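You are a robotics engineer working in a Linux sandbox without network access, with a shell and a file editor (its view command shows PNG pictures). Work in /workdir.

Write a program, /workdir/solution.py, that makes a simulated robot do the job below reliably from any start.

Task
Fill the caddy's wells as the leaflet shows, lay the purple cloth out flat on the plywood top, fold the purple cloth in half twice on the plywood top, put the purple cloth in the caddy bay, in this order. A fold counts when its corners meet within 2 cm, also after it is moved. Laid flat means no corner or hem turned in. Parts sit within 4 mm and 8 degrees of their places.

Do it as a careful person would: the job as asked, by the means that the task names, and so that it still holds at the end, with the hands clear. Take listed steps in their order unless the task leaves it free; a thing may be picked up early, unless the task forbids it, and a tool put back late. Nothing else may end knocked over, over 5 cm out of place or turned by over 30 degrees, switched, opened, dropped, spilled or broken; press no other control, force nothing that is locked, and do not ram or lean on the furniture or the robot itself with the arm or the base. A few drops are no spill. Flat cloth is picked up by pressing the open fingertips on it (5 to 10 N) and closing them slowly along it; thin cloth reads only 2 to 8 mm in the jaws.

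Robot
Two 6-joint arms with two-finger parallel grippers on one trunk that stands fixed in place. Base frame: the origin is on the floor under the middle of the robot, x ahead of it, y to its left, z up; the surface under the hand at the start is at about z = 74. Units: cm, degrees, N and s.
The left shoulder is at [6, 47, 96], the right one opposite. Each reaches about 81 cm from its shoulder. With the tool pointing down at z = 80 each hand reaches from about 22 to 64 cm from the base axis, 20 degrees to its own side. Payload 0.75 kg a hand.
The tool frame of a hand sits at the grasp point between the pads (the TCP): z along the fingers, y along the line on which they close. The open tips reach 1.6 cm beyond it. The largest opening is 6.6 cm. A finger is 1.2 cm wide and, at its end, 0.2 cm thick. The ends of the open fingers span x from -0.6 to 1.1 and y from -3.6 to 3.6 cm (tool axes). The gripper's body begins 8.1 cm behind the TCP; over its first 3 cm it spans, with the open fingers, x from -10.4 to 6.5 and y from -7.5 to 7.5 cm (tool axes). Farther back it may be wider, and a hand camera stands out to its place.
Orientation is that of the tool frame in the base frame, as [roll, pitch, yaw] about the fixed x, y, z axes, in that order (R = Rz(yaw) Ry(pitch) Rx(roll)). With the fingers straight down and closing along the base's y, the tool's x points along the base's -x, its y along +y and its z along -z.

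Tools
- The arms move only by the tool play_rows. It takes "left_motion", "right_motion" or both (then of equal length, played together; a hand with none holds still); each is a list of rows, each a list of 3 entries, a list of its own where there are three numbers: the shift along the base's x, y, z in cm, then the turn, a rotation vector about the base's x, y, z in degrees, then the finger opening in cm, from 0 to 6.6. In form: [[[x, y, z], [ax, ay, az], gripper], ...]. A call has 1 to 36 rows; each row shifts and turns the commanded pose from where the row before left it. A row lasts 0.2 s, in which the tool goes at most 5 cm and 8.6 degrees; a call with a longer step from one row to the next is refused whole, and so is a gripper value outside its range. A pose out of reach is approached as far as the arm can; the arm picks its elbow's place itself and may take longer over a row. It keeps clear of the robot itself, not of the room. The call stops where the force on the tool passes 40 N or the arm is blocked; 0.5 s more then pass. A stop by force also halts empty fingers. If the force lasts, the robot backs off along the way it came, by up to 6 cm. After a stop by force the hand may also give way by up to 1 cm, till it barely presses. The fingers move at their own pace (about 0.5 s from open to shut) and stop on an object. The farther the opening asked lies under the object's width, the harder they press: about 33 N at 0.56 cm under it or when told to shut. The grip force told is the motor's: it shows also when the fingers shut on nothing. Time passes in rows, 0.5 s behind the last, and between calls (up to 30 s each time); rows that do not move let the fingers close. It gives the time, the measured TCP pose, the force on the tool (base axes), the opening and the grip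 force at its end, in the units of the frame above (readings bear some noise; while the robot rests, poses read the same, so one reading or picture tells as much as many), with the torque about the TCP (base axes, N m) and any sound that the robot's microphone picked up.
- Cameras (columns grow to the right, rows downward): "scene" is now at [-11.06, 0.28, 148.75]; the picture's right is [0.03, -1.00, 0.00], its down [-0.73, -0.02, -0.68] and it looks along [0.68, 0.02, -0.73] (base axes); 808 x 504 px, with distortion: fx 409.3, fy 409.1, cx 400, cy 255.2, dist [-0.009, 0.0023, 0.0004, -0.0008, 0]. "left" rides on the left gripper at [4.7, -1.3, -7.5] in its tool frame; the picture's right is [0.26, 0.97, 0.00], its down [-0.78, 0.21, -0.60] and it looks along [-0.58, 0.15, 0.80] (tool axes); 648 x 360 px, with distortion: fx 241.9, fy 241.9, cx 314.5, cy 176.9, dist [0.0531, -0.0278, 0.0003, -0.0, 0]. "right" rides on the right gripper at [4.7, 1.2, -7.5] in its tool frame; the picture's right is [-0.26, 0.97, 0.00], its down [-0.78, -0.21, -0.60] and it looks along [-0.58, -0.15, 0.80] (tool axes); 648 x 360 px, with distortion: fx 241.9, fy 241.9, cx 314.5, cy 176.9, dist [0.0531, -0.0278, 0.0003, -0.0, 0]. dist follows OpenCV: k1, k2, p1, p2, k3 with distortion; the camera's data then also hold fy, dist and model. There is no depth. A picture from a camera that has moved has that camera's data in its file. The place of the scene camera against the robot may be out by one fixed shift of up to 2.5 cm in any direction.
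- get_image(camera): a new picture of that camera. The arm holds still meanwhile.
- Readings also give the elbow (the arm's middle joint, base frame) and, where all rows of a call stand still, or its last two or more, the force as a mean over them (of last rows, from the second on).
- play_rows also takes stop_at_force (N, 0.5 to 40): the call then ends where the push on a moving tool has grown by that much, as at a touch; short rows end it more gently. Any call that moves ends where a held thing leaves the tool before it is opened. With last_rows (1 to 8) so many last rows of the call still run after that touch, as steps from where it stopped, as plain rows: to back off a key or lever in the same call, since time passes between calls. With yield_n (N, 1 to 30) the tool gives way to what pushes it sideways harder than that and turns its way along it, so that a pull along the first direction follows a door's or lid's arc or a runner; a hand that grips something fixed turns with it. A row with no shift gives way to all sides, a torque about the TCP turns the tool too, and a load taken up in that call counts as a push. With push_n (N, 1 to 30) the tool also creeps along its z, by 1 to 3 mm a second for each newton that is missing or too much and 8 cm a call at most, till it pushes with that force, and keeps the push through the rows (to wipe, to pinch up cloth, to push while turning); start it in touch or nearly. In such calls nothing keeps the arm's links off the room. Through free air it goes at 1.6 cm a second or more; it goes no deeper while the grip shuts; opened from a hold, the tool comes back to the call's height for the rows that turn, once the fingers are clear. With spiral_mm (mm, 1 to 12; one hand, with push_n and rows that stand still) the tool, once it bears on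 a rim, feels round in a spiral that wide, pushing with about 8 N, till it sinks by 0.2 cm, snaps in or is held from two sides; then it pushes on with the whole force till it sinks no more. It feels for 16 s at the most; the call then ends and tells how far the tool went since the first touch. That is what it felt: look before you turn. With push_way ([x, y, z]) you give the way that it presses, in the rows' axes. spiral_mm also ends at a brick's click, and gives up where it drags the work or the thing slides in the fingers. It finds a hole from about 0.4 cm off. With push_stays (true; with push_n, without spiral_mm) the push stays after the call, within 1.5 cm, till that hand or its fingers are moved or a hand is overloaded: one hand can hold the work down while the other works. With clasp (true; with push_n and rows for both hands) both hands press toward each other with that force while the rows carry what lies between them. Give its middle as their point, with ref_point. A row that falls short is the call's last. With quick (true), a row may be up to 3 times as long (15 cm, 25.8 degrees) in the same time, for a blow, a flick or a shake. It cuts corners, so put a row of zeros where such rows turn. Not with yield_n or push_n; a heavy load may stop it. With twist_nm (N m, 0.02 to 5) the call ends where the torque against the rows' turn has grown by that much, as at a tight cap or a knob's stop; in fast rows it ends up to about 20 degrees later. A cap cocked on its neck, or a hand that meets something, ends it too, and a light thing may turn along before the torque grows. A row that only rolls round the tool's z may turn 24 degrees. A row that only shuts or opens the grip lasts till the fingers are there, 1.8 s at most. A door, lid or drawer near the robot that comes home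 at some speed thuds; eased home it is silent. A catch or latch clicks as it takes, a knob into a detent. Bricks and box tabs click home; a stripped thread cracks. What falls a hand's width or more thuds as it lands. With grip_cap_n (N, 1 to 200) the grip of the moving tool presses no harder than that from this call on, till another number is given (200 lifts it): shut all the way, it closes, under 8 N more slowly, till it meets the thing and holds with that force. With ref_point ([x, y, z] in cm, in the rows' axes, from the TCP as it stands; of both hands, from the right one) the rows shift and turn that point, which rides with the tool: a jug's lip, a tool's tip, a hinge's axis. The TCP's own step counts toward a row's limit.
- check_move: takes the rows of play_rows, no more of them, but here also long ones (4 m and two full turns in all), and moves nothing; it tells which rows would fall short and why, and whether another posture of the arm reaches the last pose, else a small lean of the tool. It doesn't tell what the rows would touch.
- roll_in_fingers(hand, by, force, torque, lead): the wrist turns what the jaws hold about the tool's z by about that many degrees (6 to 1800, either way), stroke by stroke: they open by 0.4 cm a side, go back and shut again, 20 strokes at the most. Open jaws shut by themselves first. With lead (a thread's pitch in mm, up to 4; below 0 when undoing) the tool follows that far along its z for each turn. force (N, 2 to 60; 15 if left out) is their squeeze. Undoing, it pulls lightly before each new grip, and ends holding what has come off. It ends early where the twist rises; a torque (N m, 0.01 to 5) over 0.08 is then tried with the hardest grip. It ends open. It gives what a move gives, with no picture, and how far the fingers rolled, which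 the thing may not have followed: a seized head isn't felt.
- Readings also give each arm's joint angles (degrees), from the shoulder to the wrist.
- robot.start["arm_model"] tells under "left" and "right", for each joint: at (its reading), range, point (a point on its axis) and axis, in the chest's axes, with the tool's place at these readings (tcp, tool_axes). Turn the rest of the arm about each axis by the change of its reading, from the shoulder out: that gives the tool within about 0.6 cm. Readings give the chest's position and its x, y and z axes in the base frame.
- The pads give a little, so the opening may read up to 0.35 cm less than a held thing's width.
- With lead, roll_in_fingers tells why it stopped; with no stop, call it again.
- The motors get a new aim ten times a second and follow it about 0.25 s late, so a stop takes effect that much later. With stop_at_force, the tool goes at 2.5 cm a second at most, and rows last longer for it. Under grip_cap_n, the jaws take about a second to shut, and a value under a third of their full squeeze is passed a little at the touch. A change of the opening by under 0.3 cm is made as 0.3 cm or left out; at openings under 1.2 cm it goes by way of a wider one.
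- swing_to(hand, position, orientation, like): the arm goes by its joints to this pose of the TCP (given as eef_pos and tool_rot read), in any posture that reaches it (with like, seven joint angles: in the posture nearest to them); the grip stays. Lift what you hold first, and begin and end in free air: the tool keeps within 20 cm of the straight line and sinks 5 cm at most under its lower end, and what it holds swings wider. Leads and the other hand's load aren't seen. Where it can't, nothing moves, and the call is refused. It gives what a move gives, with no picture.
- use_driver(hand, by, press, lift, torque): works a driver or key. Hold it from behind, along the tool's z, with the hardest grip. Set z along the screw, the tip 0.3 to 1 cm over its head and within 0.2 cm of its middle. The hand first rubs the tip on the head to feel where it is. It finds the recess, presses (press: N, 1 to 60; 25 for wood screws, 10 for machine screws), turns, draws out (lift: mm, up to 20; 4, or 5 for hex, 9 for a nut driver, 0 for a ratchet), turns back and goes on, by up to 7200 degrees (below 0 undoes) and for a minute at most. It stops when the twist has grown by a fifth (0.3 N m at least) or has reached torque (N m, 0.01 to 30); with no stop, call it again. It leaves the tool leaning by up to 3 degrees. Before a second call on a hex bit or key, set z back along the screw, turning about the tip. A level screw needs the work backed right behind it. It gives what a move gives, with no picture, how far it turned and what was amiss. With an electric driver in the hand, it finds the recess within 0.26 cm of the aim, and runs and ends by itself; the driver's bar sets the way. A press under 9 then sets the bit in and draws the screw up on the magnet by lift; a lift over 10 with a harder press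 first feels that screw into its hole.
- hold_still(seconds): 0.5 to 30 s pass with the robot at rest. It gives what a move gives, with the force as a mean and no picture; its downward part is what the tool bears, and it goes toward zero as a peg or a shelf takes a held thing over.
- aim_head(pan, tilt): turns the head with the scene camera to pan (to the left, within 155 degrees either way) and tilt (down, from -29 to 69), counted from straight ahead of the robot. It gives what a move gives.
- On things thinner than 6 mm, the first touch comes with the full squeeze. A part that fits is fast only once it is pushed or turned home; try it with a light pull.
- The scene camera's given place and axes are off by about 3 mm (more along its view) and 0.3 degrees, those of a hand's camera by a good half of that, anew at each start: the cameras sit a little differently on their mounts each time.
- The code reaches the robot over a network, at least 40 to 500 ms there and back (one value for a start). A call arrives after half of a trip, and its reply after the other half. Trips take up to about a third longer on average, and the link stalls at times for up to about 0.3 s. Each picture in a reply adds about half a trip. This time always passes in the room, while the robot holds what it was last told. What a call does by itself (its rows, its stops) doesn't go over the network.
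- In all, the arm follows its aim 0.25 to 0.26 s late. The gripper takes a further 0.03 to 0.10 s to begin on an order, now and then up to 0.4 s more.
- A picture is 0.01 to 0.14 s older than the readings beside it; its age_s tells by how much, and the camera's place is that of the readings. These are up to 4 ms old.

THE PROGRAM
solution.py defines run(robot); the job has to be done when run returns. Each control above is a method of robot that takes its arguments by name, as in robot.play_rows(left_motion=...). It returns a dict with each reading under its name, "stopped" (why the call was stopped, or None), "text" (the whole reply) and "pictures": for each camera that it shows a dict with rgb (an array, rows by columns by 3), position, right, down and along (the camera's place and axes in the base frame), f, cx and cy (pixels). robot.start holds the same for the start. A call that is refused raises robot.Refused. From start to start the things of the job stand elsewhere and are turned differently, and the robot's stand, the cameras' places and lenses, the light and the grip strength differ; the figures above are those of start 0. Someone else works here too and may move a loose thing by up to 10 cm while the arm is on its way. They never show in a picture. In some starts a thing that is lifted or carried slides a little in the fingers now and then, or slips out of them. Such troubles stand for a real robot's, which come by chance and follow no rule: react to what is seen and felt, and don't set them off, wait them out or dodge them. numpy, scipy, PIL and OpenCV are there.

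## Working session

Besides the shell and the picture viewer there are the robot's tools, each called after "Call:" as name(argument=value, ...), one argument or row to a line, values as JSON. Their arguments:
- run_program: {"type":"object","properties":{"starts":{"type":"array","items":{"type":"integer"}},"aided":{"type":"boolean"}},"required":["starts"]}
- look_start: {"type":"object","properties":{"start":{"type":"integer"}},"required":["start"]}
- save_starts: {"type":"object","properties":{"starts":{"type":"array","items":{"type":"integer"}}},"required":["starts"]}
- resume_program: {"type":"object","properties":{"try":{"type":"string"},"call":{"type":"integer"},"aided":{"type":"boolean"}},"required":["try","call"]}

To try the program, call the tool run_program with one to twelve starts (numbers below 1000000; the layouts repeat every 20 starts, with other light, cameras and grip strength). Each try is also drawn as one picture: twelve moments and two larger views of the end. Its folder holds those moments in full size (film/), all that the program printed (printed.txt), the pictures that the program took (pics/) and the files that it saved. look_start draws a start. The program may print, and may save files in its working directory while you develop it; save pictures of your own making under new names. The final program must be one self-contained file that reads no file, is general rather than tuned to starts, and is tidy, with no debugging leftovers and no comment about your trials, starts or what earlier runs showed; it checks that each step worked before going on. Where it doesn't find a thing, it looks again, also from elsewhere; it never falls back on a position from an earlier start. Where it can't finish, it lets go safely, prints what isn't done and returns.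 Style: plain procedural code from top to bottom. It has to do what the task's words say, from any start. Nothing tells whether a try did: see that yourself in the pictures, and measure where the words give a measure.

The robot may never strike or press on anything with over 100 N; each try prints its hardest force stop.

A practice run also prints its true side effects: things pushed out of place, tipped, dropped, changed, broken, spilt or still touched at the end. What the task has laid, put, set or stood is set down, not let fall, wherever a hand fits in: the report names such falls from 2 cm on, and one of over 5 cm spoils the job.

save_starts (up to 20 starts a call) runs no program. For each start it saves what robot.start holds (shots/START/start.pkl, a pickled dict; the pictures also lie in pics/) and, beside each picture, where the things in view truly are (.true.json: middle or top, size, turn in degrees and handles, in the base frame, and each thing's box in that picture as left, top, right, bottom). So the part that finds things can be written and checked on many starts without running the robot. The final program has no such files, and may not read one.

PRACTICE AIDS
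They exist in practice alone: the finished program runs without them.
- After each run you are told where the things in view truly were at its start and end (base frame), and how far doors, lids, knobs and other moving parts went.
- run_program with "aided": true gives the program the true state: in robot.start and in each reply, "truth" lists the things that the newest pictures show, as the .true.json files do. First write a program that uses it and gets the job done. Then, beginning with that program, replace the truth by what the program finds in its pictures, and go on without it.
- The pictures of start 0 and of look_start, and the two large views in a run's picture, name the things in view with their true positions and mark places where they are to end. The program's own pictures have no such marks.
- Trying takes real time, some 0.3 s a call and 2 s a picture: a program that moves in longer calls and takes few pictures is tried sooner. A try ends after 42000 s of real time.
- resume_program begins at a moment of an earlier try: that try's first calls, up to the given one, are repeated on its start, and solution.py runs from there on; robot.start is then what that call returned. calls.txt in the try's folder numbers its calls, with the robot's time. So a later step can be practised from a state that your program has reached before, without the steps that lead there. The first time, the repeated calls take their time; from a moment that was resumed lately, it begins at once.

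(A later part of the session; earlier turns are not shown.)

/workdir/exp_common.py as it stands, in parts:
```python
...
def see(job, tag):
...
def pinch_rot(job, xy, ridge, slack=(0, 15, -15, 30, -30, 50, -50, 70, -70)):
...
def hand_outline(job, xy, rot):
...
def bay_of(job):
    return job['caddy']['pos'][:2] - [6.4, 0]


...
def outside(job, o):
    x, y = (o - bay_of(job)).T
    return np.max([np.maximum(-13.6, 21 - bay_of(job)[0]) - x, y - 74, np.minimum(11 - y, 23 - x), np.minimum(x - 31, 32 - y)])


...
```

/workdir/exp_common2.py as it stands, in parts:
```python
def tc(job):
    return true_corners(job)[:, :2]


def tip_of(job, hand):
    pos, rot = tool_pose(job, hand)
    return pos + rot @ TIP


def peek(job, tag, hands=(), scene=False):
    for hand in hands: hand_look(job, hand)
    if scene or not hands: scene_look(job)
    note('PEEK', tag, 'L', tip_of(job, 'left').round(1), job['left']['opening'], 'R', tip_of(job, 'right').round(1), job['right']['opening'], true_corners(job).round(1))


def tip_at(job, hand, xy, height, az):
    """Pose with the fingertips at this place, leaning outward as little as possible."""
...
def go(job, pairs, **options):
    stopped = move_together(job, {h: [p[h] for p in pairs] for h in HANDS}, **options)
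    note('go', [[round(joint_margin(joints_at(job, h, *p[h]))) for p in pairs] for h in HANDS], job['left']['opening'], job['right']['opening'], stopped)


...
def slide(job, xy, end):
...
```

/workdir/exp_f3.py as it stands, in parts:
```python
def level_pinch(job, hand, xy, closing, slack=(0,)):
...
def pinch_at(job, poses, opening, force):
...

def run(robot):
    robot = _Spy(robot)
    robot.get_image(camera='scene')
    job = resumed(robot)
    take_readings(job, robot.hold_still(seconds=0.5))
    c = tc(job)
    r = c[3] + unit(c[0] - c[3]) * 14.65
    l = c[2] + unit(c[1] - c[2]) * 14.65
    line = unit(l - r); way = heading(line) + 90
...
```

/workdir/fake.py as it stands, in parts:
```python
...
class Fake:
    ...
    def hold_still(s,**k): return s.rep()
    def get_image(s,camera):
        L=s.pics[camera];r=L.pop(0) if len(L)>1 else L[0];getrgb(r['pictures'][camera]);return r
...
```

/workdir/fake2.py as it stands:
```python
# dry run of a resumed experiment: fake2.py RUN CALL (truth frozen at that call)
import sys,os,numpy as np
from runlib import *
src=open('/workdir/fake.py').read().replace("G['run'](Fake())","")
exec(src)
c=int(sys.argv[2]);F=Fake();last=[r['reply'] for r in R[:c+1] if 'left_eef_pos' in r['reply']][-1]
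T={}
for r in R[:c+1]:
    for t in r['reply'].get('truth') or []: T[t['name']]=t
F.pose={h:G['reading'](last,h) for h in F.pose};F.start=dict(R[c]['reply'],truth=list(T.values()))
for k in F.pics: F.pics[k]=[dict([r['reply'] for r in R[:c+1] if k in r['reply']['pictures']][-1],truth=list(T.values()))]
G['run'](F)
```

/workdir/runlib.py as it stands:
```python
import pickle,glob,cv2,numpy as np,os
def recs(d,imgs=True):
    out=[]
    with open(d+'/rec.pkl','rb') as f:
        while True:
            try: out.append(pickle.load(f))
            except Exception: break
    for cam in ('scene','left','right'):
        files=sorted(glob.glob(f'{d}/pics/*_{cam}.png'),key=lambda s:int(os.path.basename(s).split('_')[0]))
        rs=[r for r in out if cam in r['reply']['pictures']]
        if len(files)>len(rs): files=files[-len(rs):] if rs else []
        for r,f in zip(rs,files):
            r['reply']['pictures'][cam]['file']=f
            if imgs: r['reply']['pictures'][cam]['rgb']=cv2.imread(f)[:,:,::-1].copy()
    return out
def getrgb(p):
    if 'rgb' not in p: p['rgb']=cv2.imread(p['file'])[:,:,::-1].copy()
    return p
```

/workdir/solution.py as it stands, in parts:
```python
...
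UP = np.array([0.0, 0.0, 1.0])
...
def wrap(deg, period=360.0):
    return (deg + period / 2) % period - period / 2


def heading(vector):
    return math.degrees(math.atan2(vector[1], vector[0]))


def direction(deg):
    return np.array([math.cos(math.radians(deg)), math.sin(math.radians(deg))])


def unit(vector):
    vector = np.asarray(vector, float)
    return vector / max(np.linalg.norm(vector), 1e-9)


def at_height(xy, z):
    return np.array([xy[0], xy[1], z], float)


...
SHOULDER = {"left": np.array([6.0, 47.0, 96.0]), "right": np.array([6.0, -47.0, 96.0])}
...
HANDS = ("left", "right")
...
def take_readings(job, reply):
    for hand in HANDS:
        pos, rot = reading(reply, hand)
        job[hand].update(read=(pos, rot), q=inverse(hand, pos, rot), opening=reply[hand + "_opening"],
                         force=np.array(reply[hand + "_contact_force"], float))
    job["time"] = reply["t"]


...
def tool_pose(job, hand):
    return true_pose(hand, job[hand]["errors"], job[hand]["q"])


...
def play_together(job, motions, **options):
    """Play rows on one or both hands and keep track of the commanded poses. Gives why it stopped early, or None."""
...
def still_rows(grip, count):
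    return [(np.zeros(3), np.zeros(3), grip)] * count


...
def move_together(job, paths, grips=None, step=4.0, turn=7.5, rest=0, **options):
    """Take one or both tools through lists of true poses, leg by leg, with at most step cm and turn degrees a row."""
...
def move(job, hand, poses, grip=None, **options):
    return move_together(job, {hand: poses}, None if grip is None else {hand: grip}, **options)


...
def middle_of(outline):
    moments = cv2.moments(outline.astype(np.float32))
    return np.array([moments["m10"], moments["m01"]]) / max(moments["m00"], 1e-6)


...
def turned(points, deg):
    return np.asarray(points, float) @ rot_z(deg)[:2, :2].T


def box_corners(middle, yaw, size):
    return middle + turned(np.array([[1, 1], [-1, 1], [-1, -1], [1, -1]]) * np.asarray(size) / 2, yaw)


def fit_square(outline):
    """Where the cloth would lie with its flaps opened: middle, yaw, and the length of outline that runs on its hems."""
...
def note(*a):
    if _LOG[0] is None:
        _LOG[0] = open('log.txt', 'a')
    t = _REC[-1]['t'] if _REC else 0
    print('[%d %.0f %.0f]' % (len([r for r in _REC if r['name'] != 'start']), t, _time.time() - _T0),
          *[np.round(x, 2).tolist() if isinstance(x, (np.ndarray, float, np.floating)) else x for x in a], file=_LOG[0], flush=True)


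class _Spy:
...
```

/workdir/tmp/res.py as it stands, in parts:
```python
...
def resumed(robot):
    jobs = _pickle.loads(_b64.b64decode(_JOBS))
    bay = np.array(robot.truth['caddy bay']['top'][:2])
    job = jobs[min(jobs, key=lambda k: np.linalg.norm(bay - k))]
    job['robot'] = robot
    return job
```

Call:
resume_program(
  try="012_start1",
  call=116,
  aided=true,
)

```text
start 1: the program ran to its end; ended at 250 s after 51 calls; force stops 0; side effects: none; picture: runs/013_start1/film.png
truly, at the start (base frame, cm): wax tin middle [49.6, -29.5, 76.4], turned -86.0 degrees; pocket lube can middle [69.6, -33.7, 79.6], turned -148.0 degrees; tyre sealant bottle middle [36.4, -26.4, 78.6], turned -109.0 degrees; chrome polish bottle middle [53.6, -41.4, 78.9], turned -84.0 degrees; visor spray bottle middle [41.5, -46.8, 79.0], turned -127.0 degrees; touch-up paint bottle middle [40.9, -34.1, 77.4], turned -115.0 degrees; spare bulb case middle [65.3, -26.2, 76.9], turned -170.0 degrees; purple cloth middle [45.6, 29.3, 76.3], its own corners [[40.9, 27.5, 74.1], [48.2, 20.4, 74.1], [40.1, 25.0, 78.2], [50.5, 41.7, 74.3]], 21% lying open; plywood top top [66.0, 0.0, 74.0], turned -90.0 degrees; caddy bay top [44.6, -10.0, 74.4], turned -90.0 degrees
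truly, at the end (base frame, cm): wax tin middle [49.6, -29.5, 76.4], turned -86.0 degrees; pocket lube can middle [69.6, -33.7, 79.6], turned -148.0 degrees; tyre sealant bottle middle [36.4, -26.4, 78.6], turned -109.0 degrees; chrome polish bottle middle [53.6, -41.4, 78.9], turned -84.0 degrees; visor spray bottle middle [41.5, -46.8, 79.0], turned -127.0 degrees; touch-up paint bottle middle [40.9, -34.1, 77.4], turned -115.0 degrees; spare bulb case middle [65.3, -26.2, 76.9], turned -170.0 degrees; purple cloth middle [40.7, 34.1, 75.4], its own corners [[32.4, 28.2, 74.4], [39.9, 30.0, 74.4], [44.2, 37.2, 74.2], [50.7, 23.8, 74.1]], 27% lying open; plywood top top [66.0, 0.0, 74.0], turned -90.0 degrees; caddy bay top [44.6, -10.0, 74.4], turned -90.0 degrees; care kit caddy middle [51.0, -10.0, 75.5], turned -90.0 degrees
```

```bash
cd /workdir; cut -c1-240 runs/013_start1/log.txt | grep -v sighting; python3 fv.py 013_start1 6 1:
```

```text
[2 190 220] level pinch right [41.59, 7.95] 15.18 (77.55726605937753, 28)
[2 190 220] level pinch left [47.28, 33.73] 2.38 (-102.44273394062247, 0)
[6 194 235] PEEK down L [48.6, 33.9, 74.3] 6.61 R [40.8, 8.4, 74.7] 6.61 [[33.5, 9.0, 75.1], [36.5, 35.1, 74.1], [62.0, 34.1, 74.1], [55.9, 5.4, 74.1]]
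[7 203 298] t: 202.7
left_eef_pos: [49.07, 32.12, 75.74]
left_tool_rot: [177.7, -0.4, 79.8]
left_contact_force: [-6.0, 3.0, 8.8]
left_mean force: [-5.72, 1.9, 9.9]
left_ft_torque: [0.01, -0.25, 0.04]
left_opening: 0.35
left_gripper_force: 9.0
left_joint angles: [19.4, 37.4, 0.0, 95.8, -1.2, 44.6, -80.1]
left_el
[9 203 304] PEEK pinched L [48.7, 33.9, 74.1] 0.35 R [40.3, 8.9, 74.8] 0.28 [[36.8, 7.5, 74.1], [40.9, 36.0, 74.1], [60.5, 34.8, 74.1], [54.0, 6.4, 74.1]]
[10 206 333] go [[38, 40], [5, 6]] 0.35 0.28 None
[12 206 338] PEEK hang L [49.3, 33.1, 86.4] 0.35 R [49.6, 4.9, 84.8] 0.28 [[49.2, 3.7, 81.8], [49.9, 31.6, 77.6], [52.2, 36.4, 74.1], [54.5, 7.9, 74.1]]
[13 209 368] go [[25, 21], [3, 2]] 0.35 0.28 None
[16 209 375] PEEK laid L [36.1, 33.1, 74.9] 0.35 R [37.5, 5.0, 75.2] 0.28 [[37.1, 3.4, 74.3], [43.8, 30.6, 75.0], [46.8, 37.5, 74.1], [53.3, 8.5, 74.1]]
[19 211 386] PEEK opened L [36.1, 33.3, 74.8] 3.04 R [37.3, 4.9, 74.9] 2.94 [[35.8, 3.7, 74.0], [44.1, 30.7, 75.2], [46.5, 37.6, 74.1], [53.1, 8.8, 74.1]]
[24 214 403] PEEK released L [32.1, 33.3, 86.6] 6.61 R [32.2, 3.8, 84.9] 6.58 [[32.1, 3.4, 74.2], [43.6, 29.2, 75.1], [46.7, 35.8, 74.1], [50.5, 6.4, 74.1]]
[27 220 415] SEE fold1 open 0.62 area 0.59 top 76.2 [[32.1, 3.4, 74.2], [43.6, 29.2, 75.1], [46.7, 35.8, 74.1], [50.5, 6.4, 74.1]] sides [18.6, 28.3, 7.4, 29.6]
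[27 220 415] gaps 18.64 7.29
[27 220 415] level pinch left [36.82, 19.64] 1.12 (-7.941104020711919, 0)
[30 224 429] PEEK down L [36.9, 19.5, 74.2] 6.58 R [30.3, -25.3, 97.7] 6.58 [[32.1, 3.4, 74.2], [43.6, 29.2, 75.1], [46.7, 35.8, 74.1], [50.5, 6.4, 74.1]]
[31 233 497] t: 232.6
left_eef_pos: [37.98, 17.97, 75.73]
left_tool_rot: [179.0, 1.9, 172.4]
left_contact_force: [-3.4, 3.0, 15.4]
left_mean force: [-3.55, 2.58, 14.62]
left_ft_torque: [-0.11, -0.02, 0.02]
left_opening: 0.38
left_gripper_force: 8.8
left_joint angles: [43.1, 34.8, 0.0, 101.2, -2.8, 43.1, 37.5]
le
[32 233 499] PEEK pinched L [37.0, 19.1, 74.1] 0.38 R [30.2, -25.4, 97.7] 6.58 [[32.0, 6.0, 74.1], [42.3, 27.1, 75.4], [43.7, 34.4, 74.1], [49.7, 6.6, 74.1]]
[35 234 522] PEEK up7 L [36.2, 20.1, 79.3] 0.35 R [30.2, -25.4, 97.7] 6.58 [[30.6, 8.7, 74.1], [41.3, 26.4, 75.6], [43.1, 34.7, 74.1], [47.7, 7.0, 74.1]]
[38 237 545] PEEK up15 L [37.3, 25.9, 87.4] 0.35 R [30.2, -25.4, 97.7] 6.58 [[32.9, 24.9, 74.1], [40.3, 26.3, 77.0], [42.6, 34.8, 74.1], [48.4, 17.1, 74.1]]
[41 240 584] PEEK laid L [39.5, 40.5, 75.3] 0.35 R [30.2, -25.4, 97.8] 6.58 [[32.4, 29.1, 74.5], [40.0, 30.9, 74.8], [43.8, 38.0, 74.1], [49.7, 24.7, 74.1]]
[43 242 600] PEEK opened L [39.5, 40.4, 75.2] 2.97 R [30.2, -25.4, 97.8] 6.58 [[32.1, 29.0, 74.3], [39.6, 30.7, 74.4], [43.9, 38.0, 74.3], [50.2, 24.4, 74.1]]
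[47 246 614] PEEK released L [39.4, 44.8, 86.2] 6.54 R [30.2, -25.4, 97.7] 6.58 [[32.1, 29.0, 74.4], [39.6, 30.8, 74.4], [43.9, 38.0, 74.2], [50.4, 24.6, 74.1]]
[49 248 618] SEE fold2 open 0.27 area 0.28 top 77.5 [[32.1, 29.0, 74.4], [39.6, 30.8, 74.4], [43.9, 38.0, 74.2], [50.4, 24.6, 74.1]] sides [18.8, 7.7, 8.4, 14.9]
```

View /workdir/tmp/a.png

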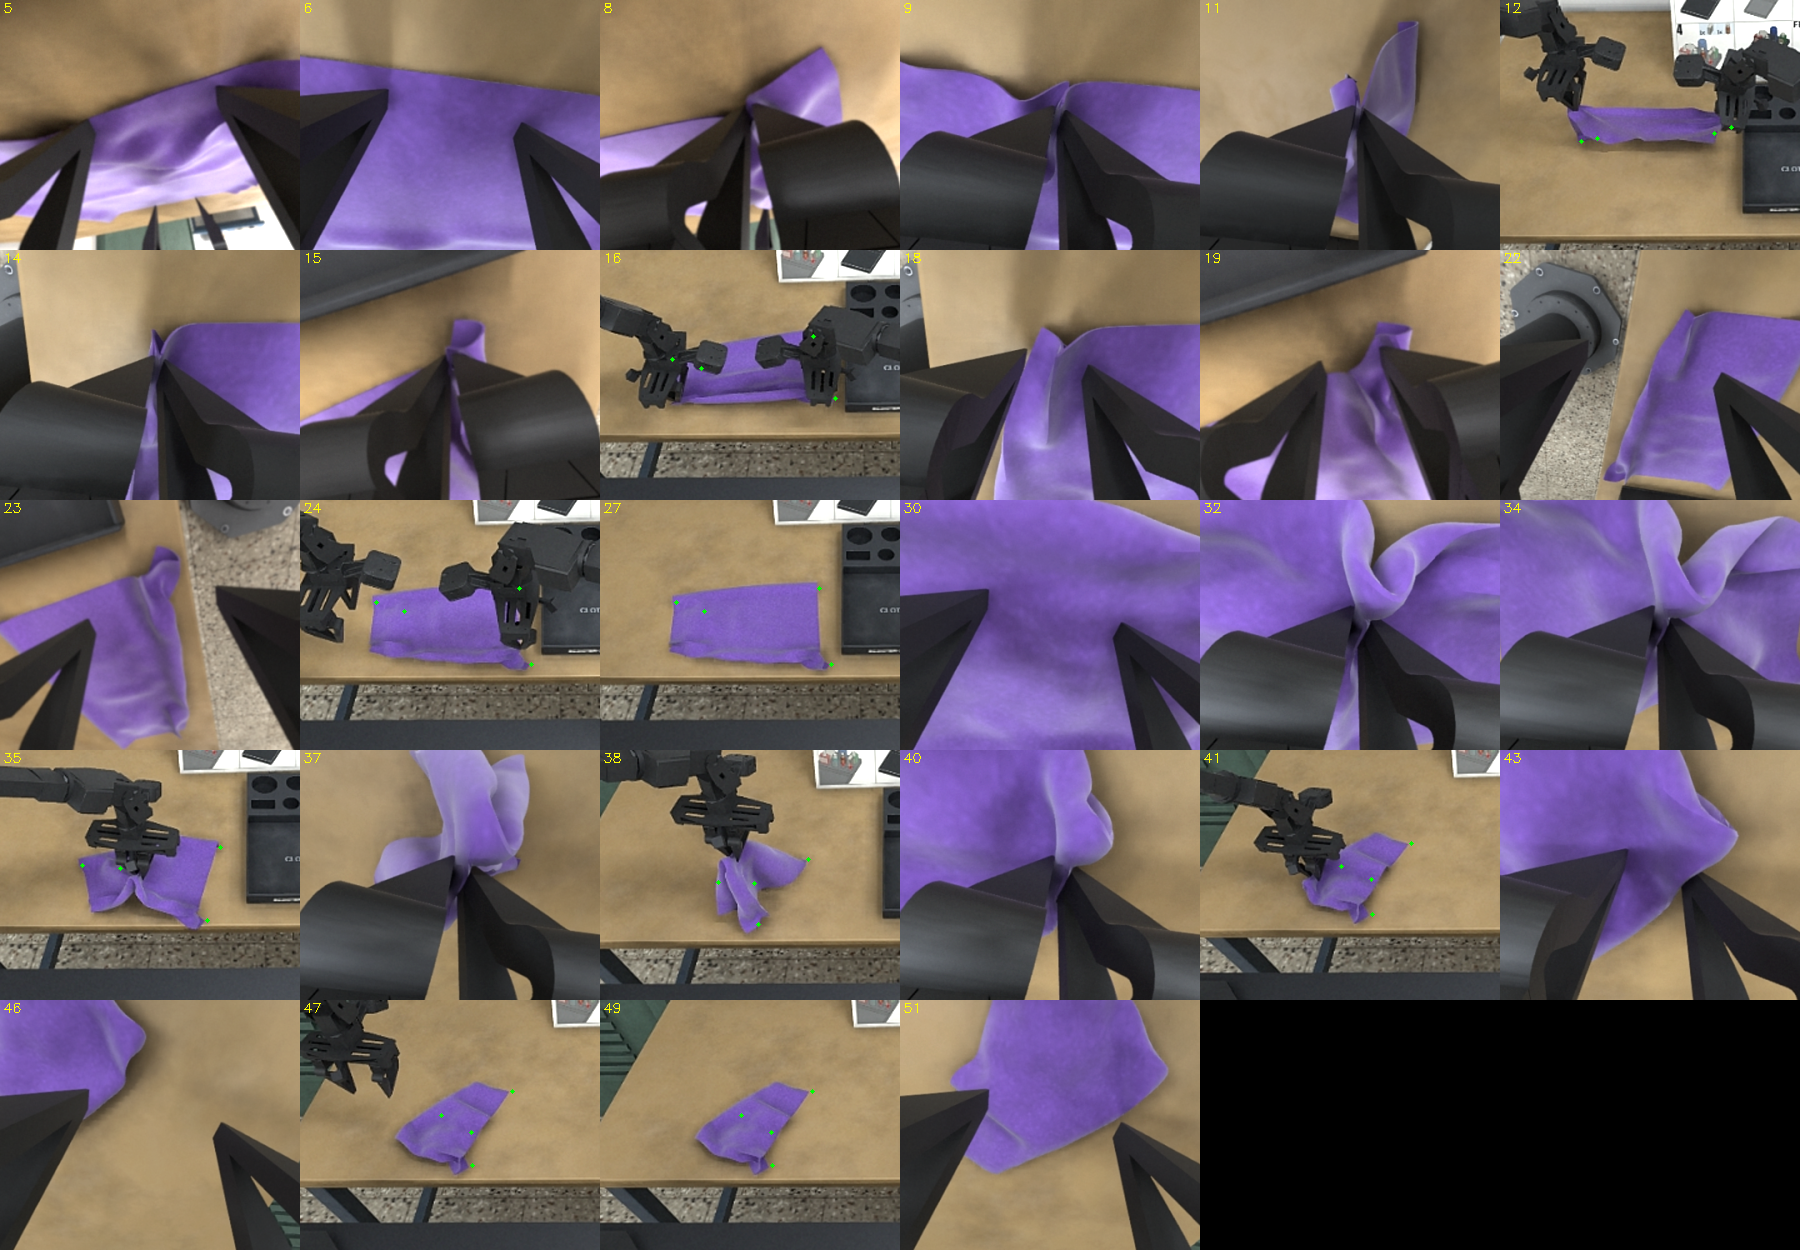

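```bash
cd /workdir; python3 jobat.py 012_start1:21; python3 - <<'E'
s=open('exp_f3.py').read()
open('exp_common3.py','w').write(s[:s.index('def run(robot)')])
E
cat > exp_f4.py <<'E'


HOLDS = [direction(45 + 90 * k) * 18.0 for k in range(4)] + [direction(90 * k) * 12.6 for k in range(4)]


def dragged(middle, yaw, hold, shift):
    """Where a flat cloth gets to when its point hold is drawn along shift."""
    arm = turned(hold, yaw)
    length, reach = np.linalg.norm(shift), np.linalg.norm(arm)
    off = wrap(heading(arm) - heading(shift))
    left = 2 * math.degrees(math.atan(math.tan(math.radians(off) / 2) * math.exp(-length * reach / (reach ** 2 + 11.5 ** 2))))
    yaw += left - off
    return middle + arm + shift - turned(hold, yaw), yaw, abs(off)


def square_up(job, middle, yaw, goal, goal_yaw):
    def allowed(m, y, hold, shift):
        start = m + turned(hold, y)
        if not (hand_free2(job, start) and hand_free2(job, start + shift)): return False
        return all(outside(job, box_corners(*dragged(m, y, hold, shift * s)[:2], (30, 30))) < max(2.0, outside(job, box_corners(m, y, (30, 30))) + 0.5) for s in (0.5, 1))

    def last(m, y):
        best = (np.linalg.norm(m - goal) + 0.6 * abs(wrap(y - goal_yaw, 90)), None)
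        for k, hold in enumerate(HOLDS):
            for quarter in (-90, 0, 90):
                shift = goal + turned(hold, y - wrap(y - goal_yaw, 90) + quarter) - m - turned(hold, y)
                m2, y2, off = dragged(m, y, hold, shift)
                cost = np.linalg.norm(m2 - goal) + 0.6 * abs(wrap(y2 - goal_yaw, 90)) + 1.5 + 0.03 * np.linalg.norm(shift)
                if off < (75 if k < 4 else 25) and cost < best[0] and allowed(m, y, hold, shift):
                    best = (cost, (hold, shift))
        return best
    best = last(middle, yaw)
    for k, hold in enumerate(HOLDS):
        for off in (range(-75, 76, 15) if k < 4 else (-20, 0, 20)):
            for length in (5, 8, 12, 16, 21, 27):
                shift = direction(heading(hold) + yaw + off) * length
                if allowed(middle, yaw, hold, shift):
                    cost = last(*dragged(middle, yaw, hold, shift)[:2])[0] + 1.5 + 0.03 * length
                    if cost < best[0]: best = (cost, (hold, shift))
    return best


def hand_free2(job, xy):
    bay = bay_of(job)
    leaflet = np.linalg.norm(np.maximum([bay[0] + 28 - xy[0], xy[1] - bay[1] - 32], 0))
    return (xy[0] >= max(29, bay[0] - 12) and 25 < np.linalg.norm(xy - SHOULDER[H][:2]) < 68 and bay[1] + 13.5 < xy[1] < bay[1] + 71 and leaflet > 5)


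def align(job, goal):
    for _ in range(4):
        o = see(job, 'align')
        middle, yaw, _ = fit_square(o)
        if np.linalg.norm(middle - goal) < 2.5 and abs(wrap(yaw, 90)) < 7: break
        cost, plan = square_up(job, middle, yaw, goal, 0)
        note('align', middle, yaw, cost, plan and (middle + turned(plan[0], yaw), plan[1], dragged(middle, yaw, *plan)))
        if plan is None: break
        start = middle + turned(plan[0], yaw)
        slide(job, start, start + plan[1])


def ordered(job):
    c = tc(job); m = c.mean(0)
    return [int(np.argmax((c - m) @ direction(a))) for a in (225, 135, 45, -45)]


def spread(job, hands, shifts, opening, force, extra=None):
    z = np.zeros(3)
    play_together(job, {h: still_rows(0, 2) + [(at_height(shifts[h], 0) / 6, z, g) for g in np.linspace(0, opening, 7)[1:]] + still_rows(opening, 1) for h in hands}, push_n=force, push_way=[0, 0, -1])
    peek(job, 'spread', hands)


def rise(job, hands):
    paths = {}
    for h in hands:
        pos, rot = tool_pose(job, h)
        paths[h] = [(pos + 2.5 * UP, rot), (pos + 3 * UP - rot[:, 2] * 9, rot)]
    move_together(job, paths, step=3, rest=1)
    peek(job, 'risen', hands, True)


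def fold_pf(job):
    a, b, e, d = ordered(job); c = tc(job)
    r, l = (c[a] + c[d]) / 2, (c[b] + c[e]) / 2
    line = unit(l - r); way = heading(line) + 90
    r, l = r + line * 1.2, l - line * 1.2
    poses = {'right': level_pinch(job, 'right', r, way), 'left': level_pinch(job, 'left', l, way)}
    pinch_at(job, poses, 6.0, 6)
    r, l = tip_of(job, 'right')[:2], tip_of(job, 'left')[:2]

    def both(s, z):
        return {h: tip_at(job, h, p + direction(way) * s, z, poses[h][2]) for h, p in (('right', r), ('left', l))}
    go(job, [both(0, 7), both(-3, 15)], step=2.5, rest=3)
    peek(job, 'hang', ['left'], True)
    go(job, [both(10, 3), both(12, 2.2)], step=2.0, rest=2)
    peek(job, 'laid', HANDS, True)
    play_together(job, {h: still_rows(2.0, 2) for h in HANDS})
    go(job, [both(13, 3.0), both(15, 4.5), both(15, 12)], step=2.0, rest=1)
    peek(job, 'left', HANDS, True)


def fold_fl(job):
    a, b, e, d = ordered(job); c = tc(job)
    line = unit(c[b] - c[a]); way = heading(line) + 90; back = -direction(way)
    w, flap = 5.6, 2.3
    r, l = c[a] + line * 1.2 + back * (flap + w / 2), c[b] - line * 1.2 + back * (flap + w / 2)
    poses = {'right': level_pinch(job, 'right', r, way), 'left': level_pinch(job, 'left', l, way)}
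    pinch_at(job, poses, w, 6)
    r, l = tip_of(job, 'right')[:2], tip_of(job, 'left')[:2]
    free = 29.3 - flap - w

    def both(s, z):
        return {h: tip_at(job, h, p + back * s, z, poses[h][2]) for h, p in (('right', r), ('left', l))}
    go(job, [both(0, 7), both(-3, free + 3.5)], step=3, rest=3)
    peek(job, 'hang', ['left'], True)
    go(job, [both(16, free - 15.5)], step=2.5, rest=2)
    peek(job, 'half', HANDS, True)
    c = tc(job)
    line = unit(c[e] - c[d]); back = direction(heading(line) - 90)
    r, l = c[d] + line * 1.2, c[e] - line * 1.2
    go(job, [both(flap + w + 2, 5), both(flap + w - 2.5, 3.8), both(flap + w + 0.5, 1.2)], step=1.5, rest=1)
    peek(job, 'over', HANDS)
    spread(job, HANDS, {h: -back * w / 2 for h in HANDS}, w, 4)
    rise(job, HANDS)


def second(job, flipped):
    c = tc(job); order = np.argsort(c[:, 1])
    right, left = c[order[:2]].mean(0), c[order[2:]].mean(0)
    o = job['o']; along = unit(right - left); across = direction(heading(along) + 90)
    across *= np.sign(across @ (middle_of(o) - left))
    w = 6.0
    xy = left + along * 1.1 + across * (2.0 + w / 2)
    poses = {H: level_pinch(job, H, xy, heading(across))}
    pinch_at(job, poses, w, 12)
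    az = poses[H][2]; xy = tip_of(job, H)[:2]
    at = lambda s, z: tip_at(job, H, xy + along * s, z, az)
    if not flipped:
        move(job, H, [at(2, 5), at(8, 10), at(14, 11)], step=2, rest=1); peek(job, 'top', [H], True)
        c = tc(job); right = c[order[:2]].mean(0); xy = right + across * (2.0 + w / 2)
        move(job, H, [at(-8, 8), at(-2.5, 4), at(-1.1, 1.5)], step=2, rest=1); peek(job, 'over', [H], True)
    else:
        move(job, H, [at(2, 8), at(6, 32)], step=3, rest=3); peek(job, 'hang', [H], True)
        move(job, H, [at(26, 12.5)], step=2.5, rest=2); peek(job, 'half', [H], True)
        c = tc(job); right = c[order[:2]].mean(0); xy = right + across * (2.0 + w / 2)
        move(job, H, [at(8, 7), at(3, 3.5), at(1.1, 1.5)], step=2, rest=1); peek(job, 'over', [H], True)
    spread(job, [H], {H: np.zeros(2)}, w, 8)
    rise(job, [H])


def run(robot):
    robot = _Spy(robot)
    first = 'left_eef_pos' not in robot.start
    robot.get_image(camera='scene')
    job = resumed(robot)
    take_readings(job, robot.hold_still(seconds=0.5))
    note('variant', first, _time.time())
    align(job, bay_of(job) + [4.0, 28.0])
    (fold_pf if first else fold_fl)(job)
    move(job, 'right', [tip_at(job, 'right', (30, -25), 25, 40)], step=4.8, turn=8)
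    job['o'] = see(job, 'fold1')
    second(job, not first)
    o = see(job, 'fold2')
    hand_outline(job, middle_of(o), pinch_rot(job, middle_of(o), 0)[0])
E
./mk.sh tmp/res.py exp_common.py exp_common2.py exp_common3.py exp_f4.py; sed -i 's/^exec(src)/exec(src.replace("R[0][\x27reply\x27];[getrgb","R[0][\x27reply\x27];[getrgb"))/' fake2.py; cat > t11.py <<'E'
import pickle,base64,numpy as np,time
exec(open('solution.py').read())
job=list(pickle.loads(base64.b64decode(_JOBS)).values())[0]
m,y=np.array([48.1,26.5]),35.
for k in range(3):
    t=time.time();c,p=square_up(job,m,y,bay_of(job)+[4,28],0);print(c,p,time.time()-t)
    if p is None: break
    m,y,_=dragged(m,y,*p);print(m,y)
E
python3 t11.py
```

```text
012_start1 resume at call 92 {'name': 'purple cloth', 'centre': [48.5, 25.7, 74.1], 'corners': [[68.9, 22.4, 74.7], [51.7, 46.5, 74.1], [28.0, 29.0, 74.0], [44.9, 5.0, 74.2]], 'top_z': 74.7, 'own_corners': [[44.9, 5.0, 74.2], [28.0, 29.0, 74.0], [51.7, 46.5, 74.1], [68.9, 22.4, 74.7]], 'lies_open': 1.0}
1441 solution.py
6.268150142054819 (array([12.6,  0. ]), array([11.59110992,  3.10582854])) 0.1009073257446289
[58.78315203 31.11770017] 26.974031963403625
3.7646279058375325 (array([-12.72792206, -12.72792206]), array([-8.92137621, -8.02552469])) 0.17786955833435059
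[53.03908294 21.70728913] 15.924279450442537
1.9046279058375324 (array([-12.72792206, -12.72792206]), array([-8.68571671,  0.13399511])) 0.13028168678283691
[48.29887024 18.87254867] 0.1575495870696635
```

```bash
cd /workdir; python3 fake2.py 010_start1 71 2>&1 | tail -3; python3 fake2.py 010_start1 70 2>&1 | tail -3
```

```text
(no output)
```

Call:
resume_program(
  try="012_start1",
  call=92,
  aided=true,
)

```text
start 1: the program ran to its end; ended at 268 s after 76 calls; force stops 0; side effects: none; picture: runs/014_start1/film.png
truly, at the start (base frame, cm): wax tin middle [49.6, -29.5, 76.4], turned -86.0 degrees; pocket lube can middle [69.6, -33.7, 79.6], turned -148.0 degrees; tyre sealant bottle middle [36.4, -26.4, 78.6], turned -109.0 degrees; chrome polish bottle middle [53.6, -41.4, 78.9], turned -84.0 degrees; visor spray bottle middle [41.5, -46.8, 79.0], turned -127.0 degrees; touch-up paint bottle middle [40.9, -34.1, 77.4], turned -115.0 degrees; spare bulb case middle [65.3, -26.2, 76.9], turned -170.0 degrees; purple cloth middle [45.6, 29.3, 76.3], its own corners [[40.9, 27.5, 74.1], [48.2, 20.4, 74.1], [40.1, 25.0, 78.2], [50.5, 41.7, 74.3]], 21% lying open; plywood top top [66.0, 0.0, 74.0], turned -90.0 degrees; caddy bay top [44.6, -10.0, 74.4], turned -90.0 degrees
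truly, at the end (base frame, cm): wax tin middle [49.6, -29.5, 76.4], turned -86.0 degrees; pocket lube can middle [69.6, -33.7, 79.6], turned -148.0 degrees; tyre sealant bottle middle [36.4, -26.4, 78.6], turned -109.0 degrees; chrome polish bottle middle [53.6, -41.4, 78.9], turned -84.0 degrees; visor spray bottle middle [41.5, -46.8, 79.0], turned -127.0 degrees; touch-up paint bottle middle [40.9, -34.1, 77.4], turned -115.0 degrees; spare bulb case middle [65.3, -26.2, 76.9], turned -170.0 degrees; purple cloth middle [41.2, 21.4, 75.7], its own corners [[40.8, 24.8, 74.1], [43.0, 25.3, 75.6], [50.0, 20.3, 74.1], [34.5, 27.8, 76.7]], 21% lying open; plywood top top [66.0, 0.0, 74.0], turned -90.0 degrees; caddy bay top [44.6, -10.0, 74.4], turned -90.0 degrees; care kit caddy middle [51.0, -10.0, 75.5], turned -90.0 degrees
```

Call:
resume_program(
  try="012_start1",
  call=91,
  aided=true,
)

```text
start 1: the program ran to its end; ended at 277 s after 76 calls; force stops 0; side effects: none; picture: runs/015_start1/film.png
truly, at the start (base frame, cm): wax tin middle [49.6, -29.5, 76.4], turned -86.0 degrees; pocket lube can middle [69.6, -33.7, 79.6], turned -148.0 degrees; tyre sealant bottle middle [36.4, -26.4, 78.6], turned -109.0 degrees; chrome polish bottle middle [53.6, -41.4, 78.9], turned -84.0 degrees; visor spray bottle middle [41.5, -46.8, 79.0], turned -127.0 degrees; touch-up paint bottle middle [40.9, -34.1, 77.4], turned -115.0 degrees; spare bulb case middle [65.3, -26.2, 76.9], turned -170.0 degrees; purple cloth middle [45.6, 29.3, 76.3], its own corners [[40.9, 27.5, 74.1], [48.2, 20.4, 74.1], [40.1, 25.0, 78.2], [50.5, 41.7, 74.3]], 21% lying open; plywood top top [66.0, 0.0, 74.0], turned -90.0 degrees; caddy bay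 top [44.6, -10.0, 74.4], turned -90.0 degrees
truly, at the end (base frame, cm): wax tin middle [49.6, -29.5, 76.4], turned -86.0 degrees; pocket lube can middle [69.6, -33.7, 79.6], turned -148.0 degrees; tyre sealant bottle middle [36.4, -26.4, 78.6], turned -109.0 degrees; chrome polish bottle middle [53.6, -41.4, 78.9], turned -84.0 degrees; visor spray bottle middle [41.5, -46.8, 79.0], turned -127.0 degrees; touch-up paint bottle middle [40.9, -34.1, 77.4], turned -115.0 degrees; spare bulb case middle [65.3, -26.2, 76.9], turned -170.0 degrees; purple cloth middle [50.8, 14.2, 75.2], its own corners [[51.6, 22.3, 75.7], [49.3, 18.5, 75.9], [44.8, 15.7, 74.5], [40.1, 20.1, 74.6]], 28% lying open; plywood top top [66.0, 0.0, 74.0], turned -90.0 degrees; caddy bay top [44.6, -10.0, 74.4], turned -90.0 degrees; care kit caddy middle [51.0, -10.0, 75.5], turned -90.0 degrees; leaflet middle [80.8, -4.3, 87.3], turned -88.0 degrees
```

```bash
cd /workdir; for d in 014 015; do cut -c1-240 runs/${d}_start1/log.txt | grep "^\[" | grep -v "level pinch\|t: "; done; python3 fv.py 014_start1 6 1:
```

```text
[2 162 112] variant False 1798691927.98
[4 163 116] SEE align open 1.0 area 0.98 top 74.7 [[44.6, 5.8, 74.2], [27.7, 29.8, 74.0], [51.4, 47.3, 74.1], [68.6, 23.2, 74.7]] sides [29.6, 29.4, 29.5, 29.6]
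[4 163 116] align [48.03, 26.75] 36.0 6.85 (array([58.22009985, 34.15302689]), array([11.53514035,  3.30764827]), (array([58.62742068, 31.5503763 ]), np.float64(27.974031963403625), 20.0))
[10 174 152] SEE align open 1.0 area 0.97 top 74.7 [[51.7, 10.5, 74.1], [38.7, 36.8, 74.1], [64.9, 50.4, 74.1], [78.0, 23.9, 74.7]] sides [29.5, 29.3, 29.5, 29.6]
[10 174 152] align [58.36, 30.61] 27.0 3.67 (array([52.79751066, 13.48716161]), array([-4.35711228, -6.70936454]), (array([55.19223679, 23.46349987]), np.float64(22.969374550653527), 15.0))
[16 185 186] SEE align open 0.98 area 0.96 top 75.7 [[48.2, 4.8, 74.2], [35.8, 31.7, 74.1], [62.3, 44.3, 74.1], [74.1, 19.2, 74.4]] sides [29.6, 29.6, 29.3, 27.7]
[16 185 186] align [55.2, 24.69] 25.0 3.31 (array([49.04660616,  7.77782132]), array([-13.44061119,  -1.66814526]), (array([47.98910431, 19.17331273]), np.float64(1.5319071536916624), 62.9250677059465))
[22 197 225] SEE align open 1.0 area 0.98 top 74.7 [[35.8, 3.7, 74.7], [32.1, 32.7, 74.1], [61.2, 36.9, 74.1], [64.9, 7.6, 74.7]] sides [29.4, 29.2, 29.4, 29.5]
[22 197 225] align [48.48, 20.33] 8.0 3.59 (array([34.10227351, 31.15792998]), array([1.87303297, 4.63591927]), (array([48.1170151 , 22.50554945]), np.float64(-2.5816103164578266), 75.0))
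[30 209 262] PEEK down L [39.3, 36.4, 74.1] 5.56 R [39.1, 7.6, 74.7] 5.6 [[34.1, 7.7, 74.6], [34.5, 36.7, 74.1], [63.4, 36.7, 74.1], [63.3, 7.1, 74.7]]
[33 213 304] PEEK pinched L [39.3, 36.4, 74.1] 0.84 R [39.0, 8.1, 74.7] 0.17 [[36.7, 7.6, 74.2], [37.0, 36.8, 74.1], [61.6, 38.0, 74.1], [62.8, 8.2, 74.8]]
[34 217 328] go [[32, 42], [6, 1]] 0.84 0.17 None
[36 217 333] PEEK hang L [35.9, 36.8, 97.8] 0.84 R [36.1, 7.9, 95.8] 0.17 [[36.2, 8.1, 91.9], [35.0, 37.0, 94.8], [34.1, 39.8, 75.8], [42.0, 11.4, 74.3]]
[37 220 369] go [[25], [3]] 0.84 0.17 None
[40 220 377] PEEK half L [54.5, 36.4, 79.0] 0.84 R [54.8, 7.2, 78.2] 0.17 [[52.6, 8.5, 76.7], [54.0, 36.5, 76.0], [36.6, 38.5, 74.1], [43.2, 10.0, 74.1]]
[40 220 377] tip_at short right [52.61, 13.44, 79.0] 89.03 (-3.192142319168738, 54)
[40 220 377] tip_at short right [51.15, 13.1, 75.2] 89.03 (-5.485147239914809, 51)
[41 224 407] STOPPED ['left', 'right'] out of reach [(array([44.3, 38.6, 76.1]), array([-10.4,   1.4,   4.6])), (array([49.2, 12.4, 76.4]), array([-11.1, -14.5,   8.9]))]
[41 224 407] go [[35, 28, 28], [-3, 2, -5]] 0.84 0.17 out of reach
[43 224 411] PEEK over L [44.2, 39.3, 74.6] 0.84 R [50.1, 12.6, 74.8] 0.17 [[53.0, 13.0, 74.3], [44.0, 39.5, 74.3], [31.3, 37.4, 74.1], [43.1, 10.4, 74.3]]
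[46 227 433] PEEK spread L [43.0, 38.9, 74.3] 5.53 R [49.9, 11.6, 76.0] 5.49 [[51.9, 12.6, 74.3], [40.5, 39.2, 74.1], [28.7, 36.0, 74.1], [42.6, 10.4, 74.2]]
[50 229 447] PEEK risen L [41.3, 38.9, 84.7] 5.56 R [43.5, 5.4, 80.4] 5.63 [[48.8, 10.1, 74.3], [41.0, 38.3, 74.3], [28.7, 36.8, 74.2], [41.4, 10.2, 74.1]]
[53 235 462] SEE fold1 open 0.54 area 0.51 top 76.1 [[48.8, 10.1, 74.3], [41.0, 38.3, 74.3], [28.7, 36.8, 74.2], [41.4, 10.2, 74.1]] sides [7.4, 29.3, 12.4, 29.5]
[56 239 474] PEEK down L [39.3, 37.8, 74.2] 5.95 R [28.3, -24.8, 97.2] 5.63 [[48.8, 10.1, 74.3], [40.9, 38.3, 74.2], [28.7, 36.8, 74.2], [41.4, 10.2, 74.1]]
[58 247 565] PEEK pinched L [39.6, 37.9, 74.1] 0.45 R [28.2, -24.8, 97.2] 5.63 [[48.7, 10.8, 74.3], [40.4, 36.6, 75.1], [30.2, 38.2, 74.1], [41.2, 10.8, 74.1]]
[61 251 607] PEEK hang L [41.2, 32.5, 105.0] 0.42 R [28.2, -24.9, 97.3] 5.63 [[41.2, 30.2, 78.5], [41.9, 31.2, 105.8], [47.9, 33.0, 98.0], [37.7, 31.4, 74.8]]
[64 254 650] PEEK half L [47.8, 13.8, 85.3] 0.42 R [28.2, -24.9, 97.3] 5.63 [[42.6, 24.9, 74.3], [48.5, 12.4, 86.1], [53.1, 15.5, 77.6], [36.1, 27.9, 76.8]]
[67 258 679] PEEK over L [43.6, 26.5, 74.7] 0.45 R [28.2, -24.9, 97.3] 5.63 [[42.5, 25.9, 74.1], [44.3, 25.2, 75.6], [51.8, 21.2, 74.3], [36.0, 28.6, 76.6]]
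[69 260 708] PEEK spread L [44.2, 27.0, 74.4] 5.98 R [28.2, -24.9, 97.3] 5.63 [[40.7, 25.4, 74.1], [42.9, 26.0, 75.5], [50.0, 21.2, 74.8], [34.9, 28.5, 76.6]]
[72 262 725] PEEK risen L [43.2, 27.3, 84.3] 5.98 R [28.2, -24.9, 97.3] 5.63 [[40.5, 25.6, 74.1], [42.7, 26.1, 75.6], [49.7, 21.1, 74.1], [34.2, 28.6, 76.7]]
[74 265 731] SEE fold2 open 0.21 area 0.21 top 79.7 [[40.5, 25.6, 74.1], [42.7, 26.1, 75.6], [49.7, 21.1, 74.1], [34.2, 28.6, 76.7]] sides [7.4, 2.7, 8.7, 17.4]
[2 162 81] variant False 1798692688.7
[4 163 84] SEE align open 1.0 area 0.98 top 74.7 [[44.6, 5.8, 74.2], [27.7, 29.8, 74.0], [51.4, 47.3, 74.1], [68.6, 23.2, 74.7]] sides [29.6, 29.4, 29.5, 29.6]
[4 163 84] align [48.0, 26.69] 36.0 6.85 (array([58.18963122, 34.10027065]), array([11.53514035,  3.30764827]), (array([58.59695205, 31.49762006]), np.float64(27.974031963403625), 20.0))
[10 173 120] SEE align open 1.0 area 0.97 top 74.7 [[51.2, 10.8, 74.1], [38.7, 37.3, 74.1], [65.2, 50.4, 74.1], [77.7, 23.6, 74.7]] sides [29.4, 29.3, 29.6, 29.6]
[10 173 120] align [58.14, 30.68] 26.0 3.9 (array([52.27866785, 13.66178756]), array([ 2.19185573, -4.49397023]), (array([58.07829471, 26.80255542]), np.float64(33.43779348809479), 45.0))
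[16 186 167] SEE align open 1.0 area 0.98 top 74.7 [[54.1, 7.1, 74.2], [38.2, 31.8, 74.1], [62.6, 48.2, 74.1], [78.8, 23.4, 74.7]] sides [29.6, 29.4, 29.4, 29.6]
[16 186 167] align [58.36, 27.8] 34.0 2.73 (array([54.93039672, 10.13108462]), array([-19.32440175,  -4.02140857]), (array([48.17723464, 18.99237505]), np.float64(0.7010472787262572), 67.24452296075825))
[22 202 228] SEE align open 1.0 area 0.97 top 74.9 [[35.3, 3.8, 74.9], [31.8, 32.7, 74.1], [60.9, 36.7, 74.1], [64.3, 7.3, 74.8]] sides [29.2, 29.1, 29.4, 29.6]
[22 202 228] align [48.05, 20.13] 8.0 3.35 (array([58.88167707, 34.5022258 ]), array([ 4.96273076, -0.60934672]), (array([50.83557647, 21.4522076 ]), np.float64(-1.2789152100280958), 60.0))
[30 214 279] PEEK down L [41.8, 35.0, 74.2] 5.6 R [40.4, 6.9, 74.7] 5.6 [[35.4, 7.0, 74.7], [36.3, 36.0, 74.1], [65.8, 35.1, 74.1], [64.4, 5.8, 74.7]]
[33 222 352] PEEK pinched L [41.8, 35.0, 74.1] 0.21 R [40.3, 7.4, 74.6] 0.24 [[37.9, 7.1, 74.1], [39.2, 36.3, 74.1], [62.7, 36.9, 74.1], [62.5, 7.2, 74.8]]
[34 225 376] go [[34, 41], [6, 10]] 0.21 0.24 None
[36 225 380] PEEK hang L [38.6, 35.3, 97.6] 0.21 R [37.4, 7.3, 96.1] 0.24 [[37.7, 7.0, 92.4], [36.9, 35.8, 93.8], [35.1, 38.8, 77.1], [41.2, 10.0, 74.3]]
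[37 228 400] go [[20], [2]] 0.21 0.24 None
[40 228 406] PEEK half L [57.3, 34.5, 79.0] 0.21 R [56.0, 6.1, 78.1] 0.24 [[53.9, 6.2, 76.2], [55.3, 35.0, 75.6], [39.4, 37.7, 74.1], [42.5, 8.9, 74.3]]
[40 228 406] tip_at short right [52.25, 11.19, 79.0] 87.86 (0.7491455084366834, 48)
[40 228 406] tip_at short right [50.76, 11.03, 75.2] 87.86 (-0.7712381476404175, 48)
[41 232 437] go [[34, 32, 32], [1, 1, -1]] 0.21 0.24 None
[43 232 442] PEEK over L [47.2, 37.5, 74.6] 0.21 R [50.5, 11.0, 74.8] 0.24 [[53.4, 11.2, 74.3], [45.8, 38.5, 75.1], [35.6, 37.6, 74.1], [41.7, 8.4, 74.1]]
[46 235 476] PEEK spread L [46.0, 37.5, 74.2] 5.53 R [50.2, 10.0, 75.9] 5.46 [[52.3, 11.7, 74.3], [42.0, 38.4, 75.1], [32.9, 37.2, 74.1], [39.3, 8.7, 74.1]]
[50 237 493] PEEK risen L [44.3, 37.5, 84.4] 5.56 R [43.9, 4.1, 80.5] 5.56 [[49.1, 9.5, 74.3], [42.3, 38.1, 74.3], [32.6, 37.2, 74.1], [35.6, 7.9, 74.1]]
[53 243 509] SEE fold1 open 0.57 area 0.56 top 75.9 [[49.1, 9.5, 74.3], [42.3, 38.1, 74.3], [32.6, 37.2, 74.1], [35.6, 7.9, 74.1]] sides [13.6, 29.4, 9.7, 29.5]
[56 248 526] PEEK down L [41.9, 37.2, 74.2] 5.95 R [28.0, -24.6, 97.2] 5.56 [[49.1, 9.5, 74.3], [42.3, 38.1, 74.3], [32.6, 37.2, 74.1], [35.6, 7.9, 74.1]]
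[58 256 618] PEEK pinched L [42.2, 37.1, 74.1] 0.45 R [27.9, -24.7, 97.2] 5.56 [[48.8, 10.1, 74.3], [42.3, 37.8, 74.6], [35.8, 39.0, 74.2], [35.0, 9.2, 74.1]]
[61 260 659] PEEK hang L [42.8, 31.6, 104.9] 0.38 R [27.9, -24.7, 97.2] 5.56 [[44.1, 28.9, 79.8], [42.9, 32.3, 105.2], [40.0, 34.3, 98.5], [38.1, 27.1, 77.8]]
[64 263 689] PEEK half L [45.9, 11.9, 85.3] 0.38 R [27.9, -24.7, 97.2] 5.56 [[47.1, 21.4, 75.4], [45.9, 12.6, 85.7], [42.3, 15.7, 79.9], [37.2, 16.0, 74.6]]
[67 266 719] PEEK over L [46.4, 17.6, 74.5] 0.38 R [27.9, -24.7, 97.2] 5.56 [[47.5, 22.7, 74.3], [46.5, 18.3, 75.0], [42.6, 14.8, 75.0], [36.8, 17.8, 74.6]]
[69 269 745] PEEK spread L [46.4, 17.6, 74.5] 5.95 R [27.9, -24.7, 97.2] 5.56 [[51.4, 22.9, 74.3], [49.3, 19.0, 74.9], [44.8, 16.3, 74.8], [40.0, 20.7, 74.6]]
[72 271 759] PEEK risen L [46.2, 18.6, 83.8] 6.02 R [27.9, -24.7, 97.2] 5.56 [[51.3, 23.1, 75.7], [49.0, 19.3, 75.9], [44.5, 16.5, 74.5], [39.8, 20.9, 74.6]]
[74 274 767] SEE fold2 open 0.28 area 0.28 top 78.6 [[51.3, 23.1, 75.7], [49.0, 19.3, 75.9], [44.5, 16.5, 74.5], [39.8, 20.9, 74.6]] sides [11.8, 4.4, 5.5, 6.4]
```

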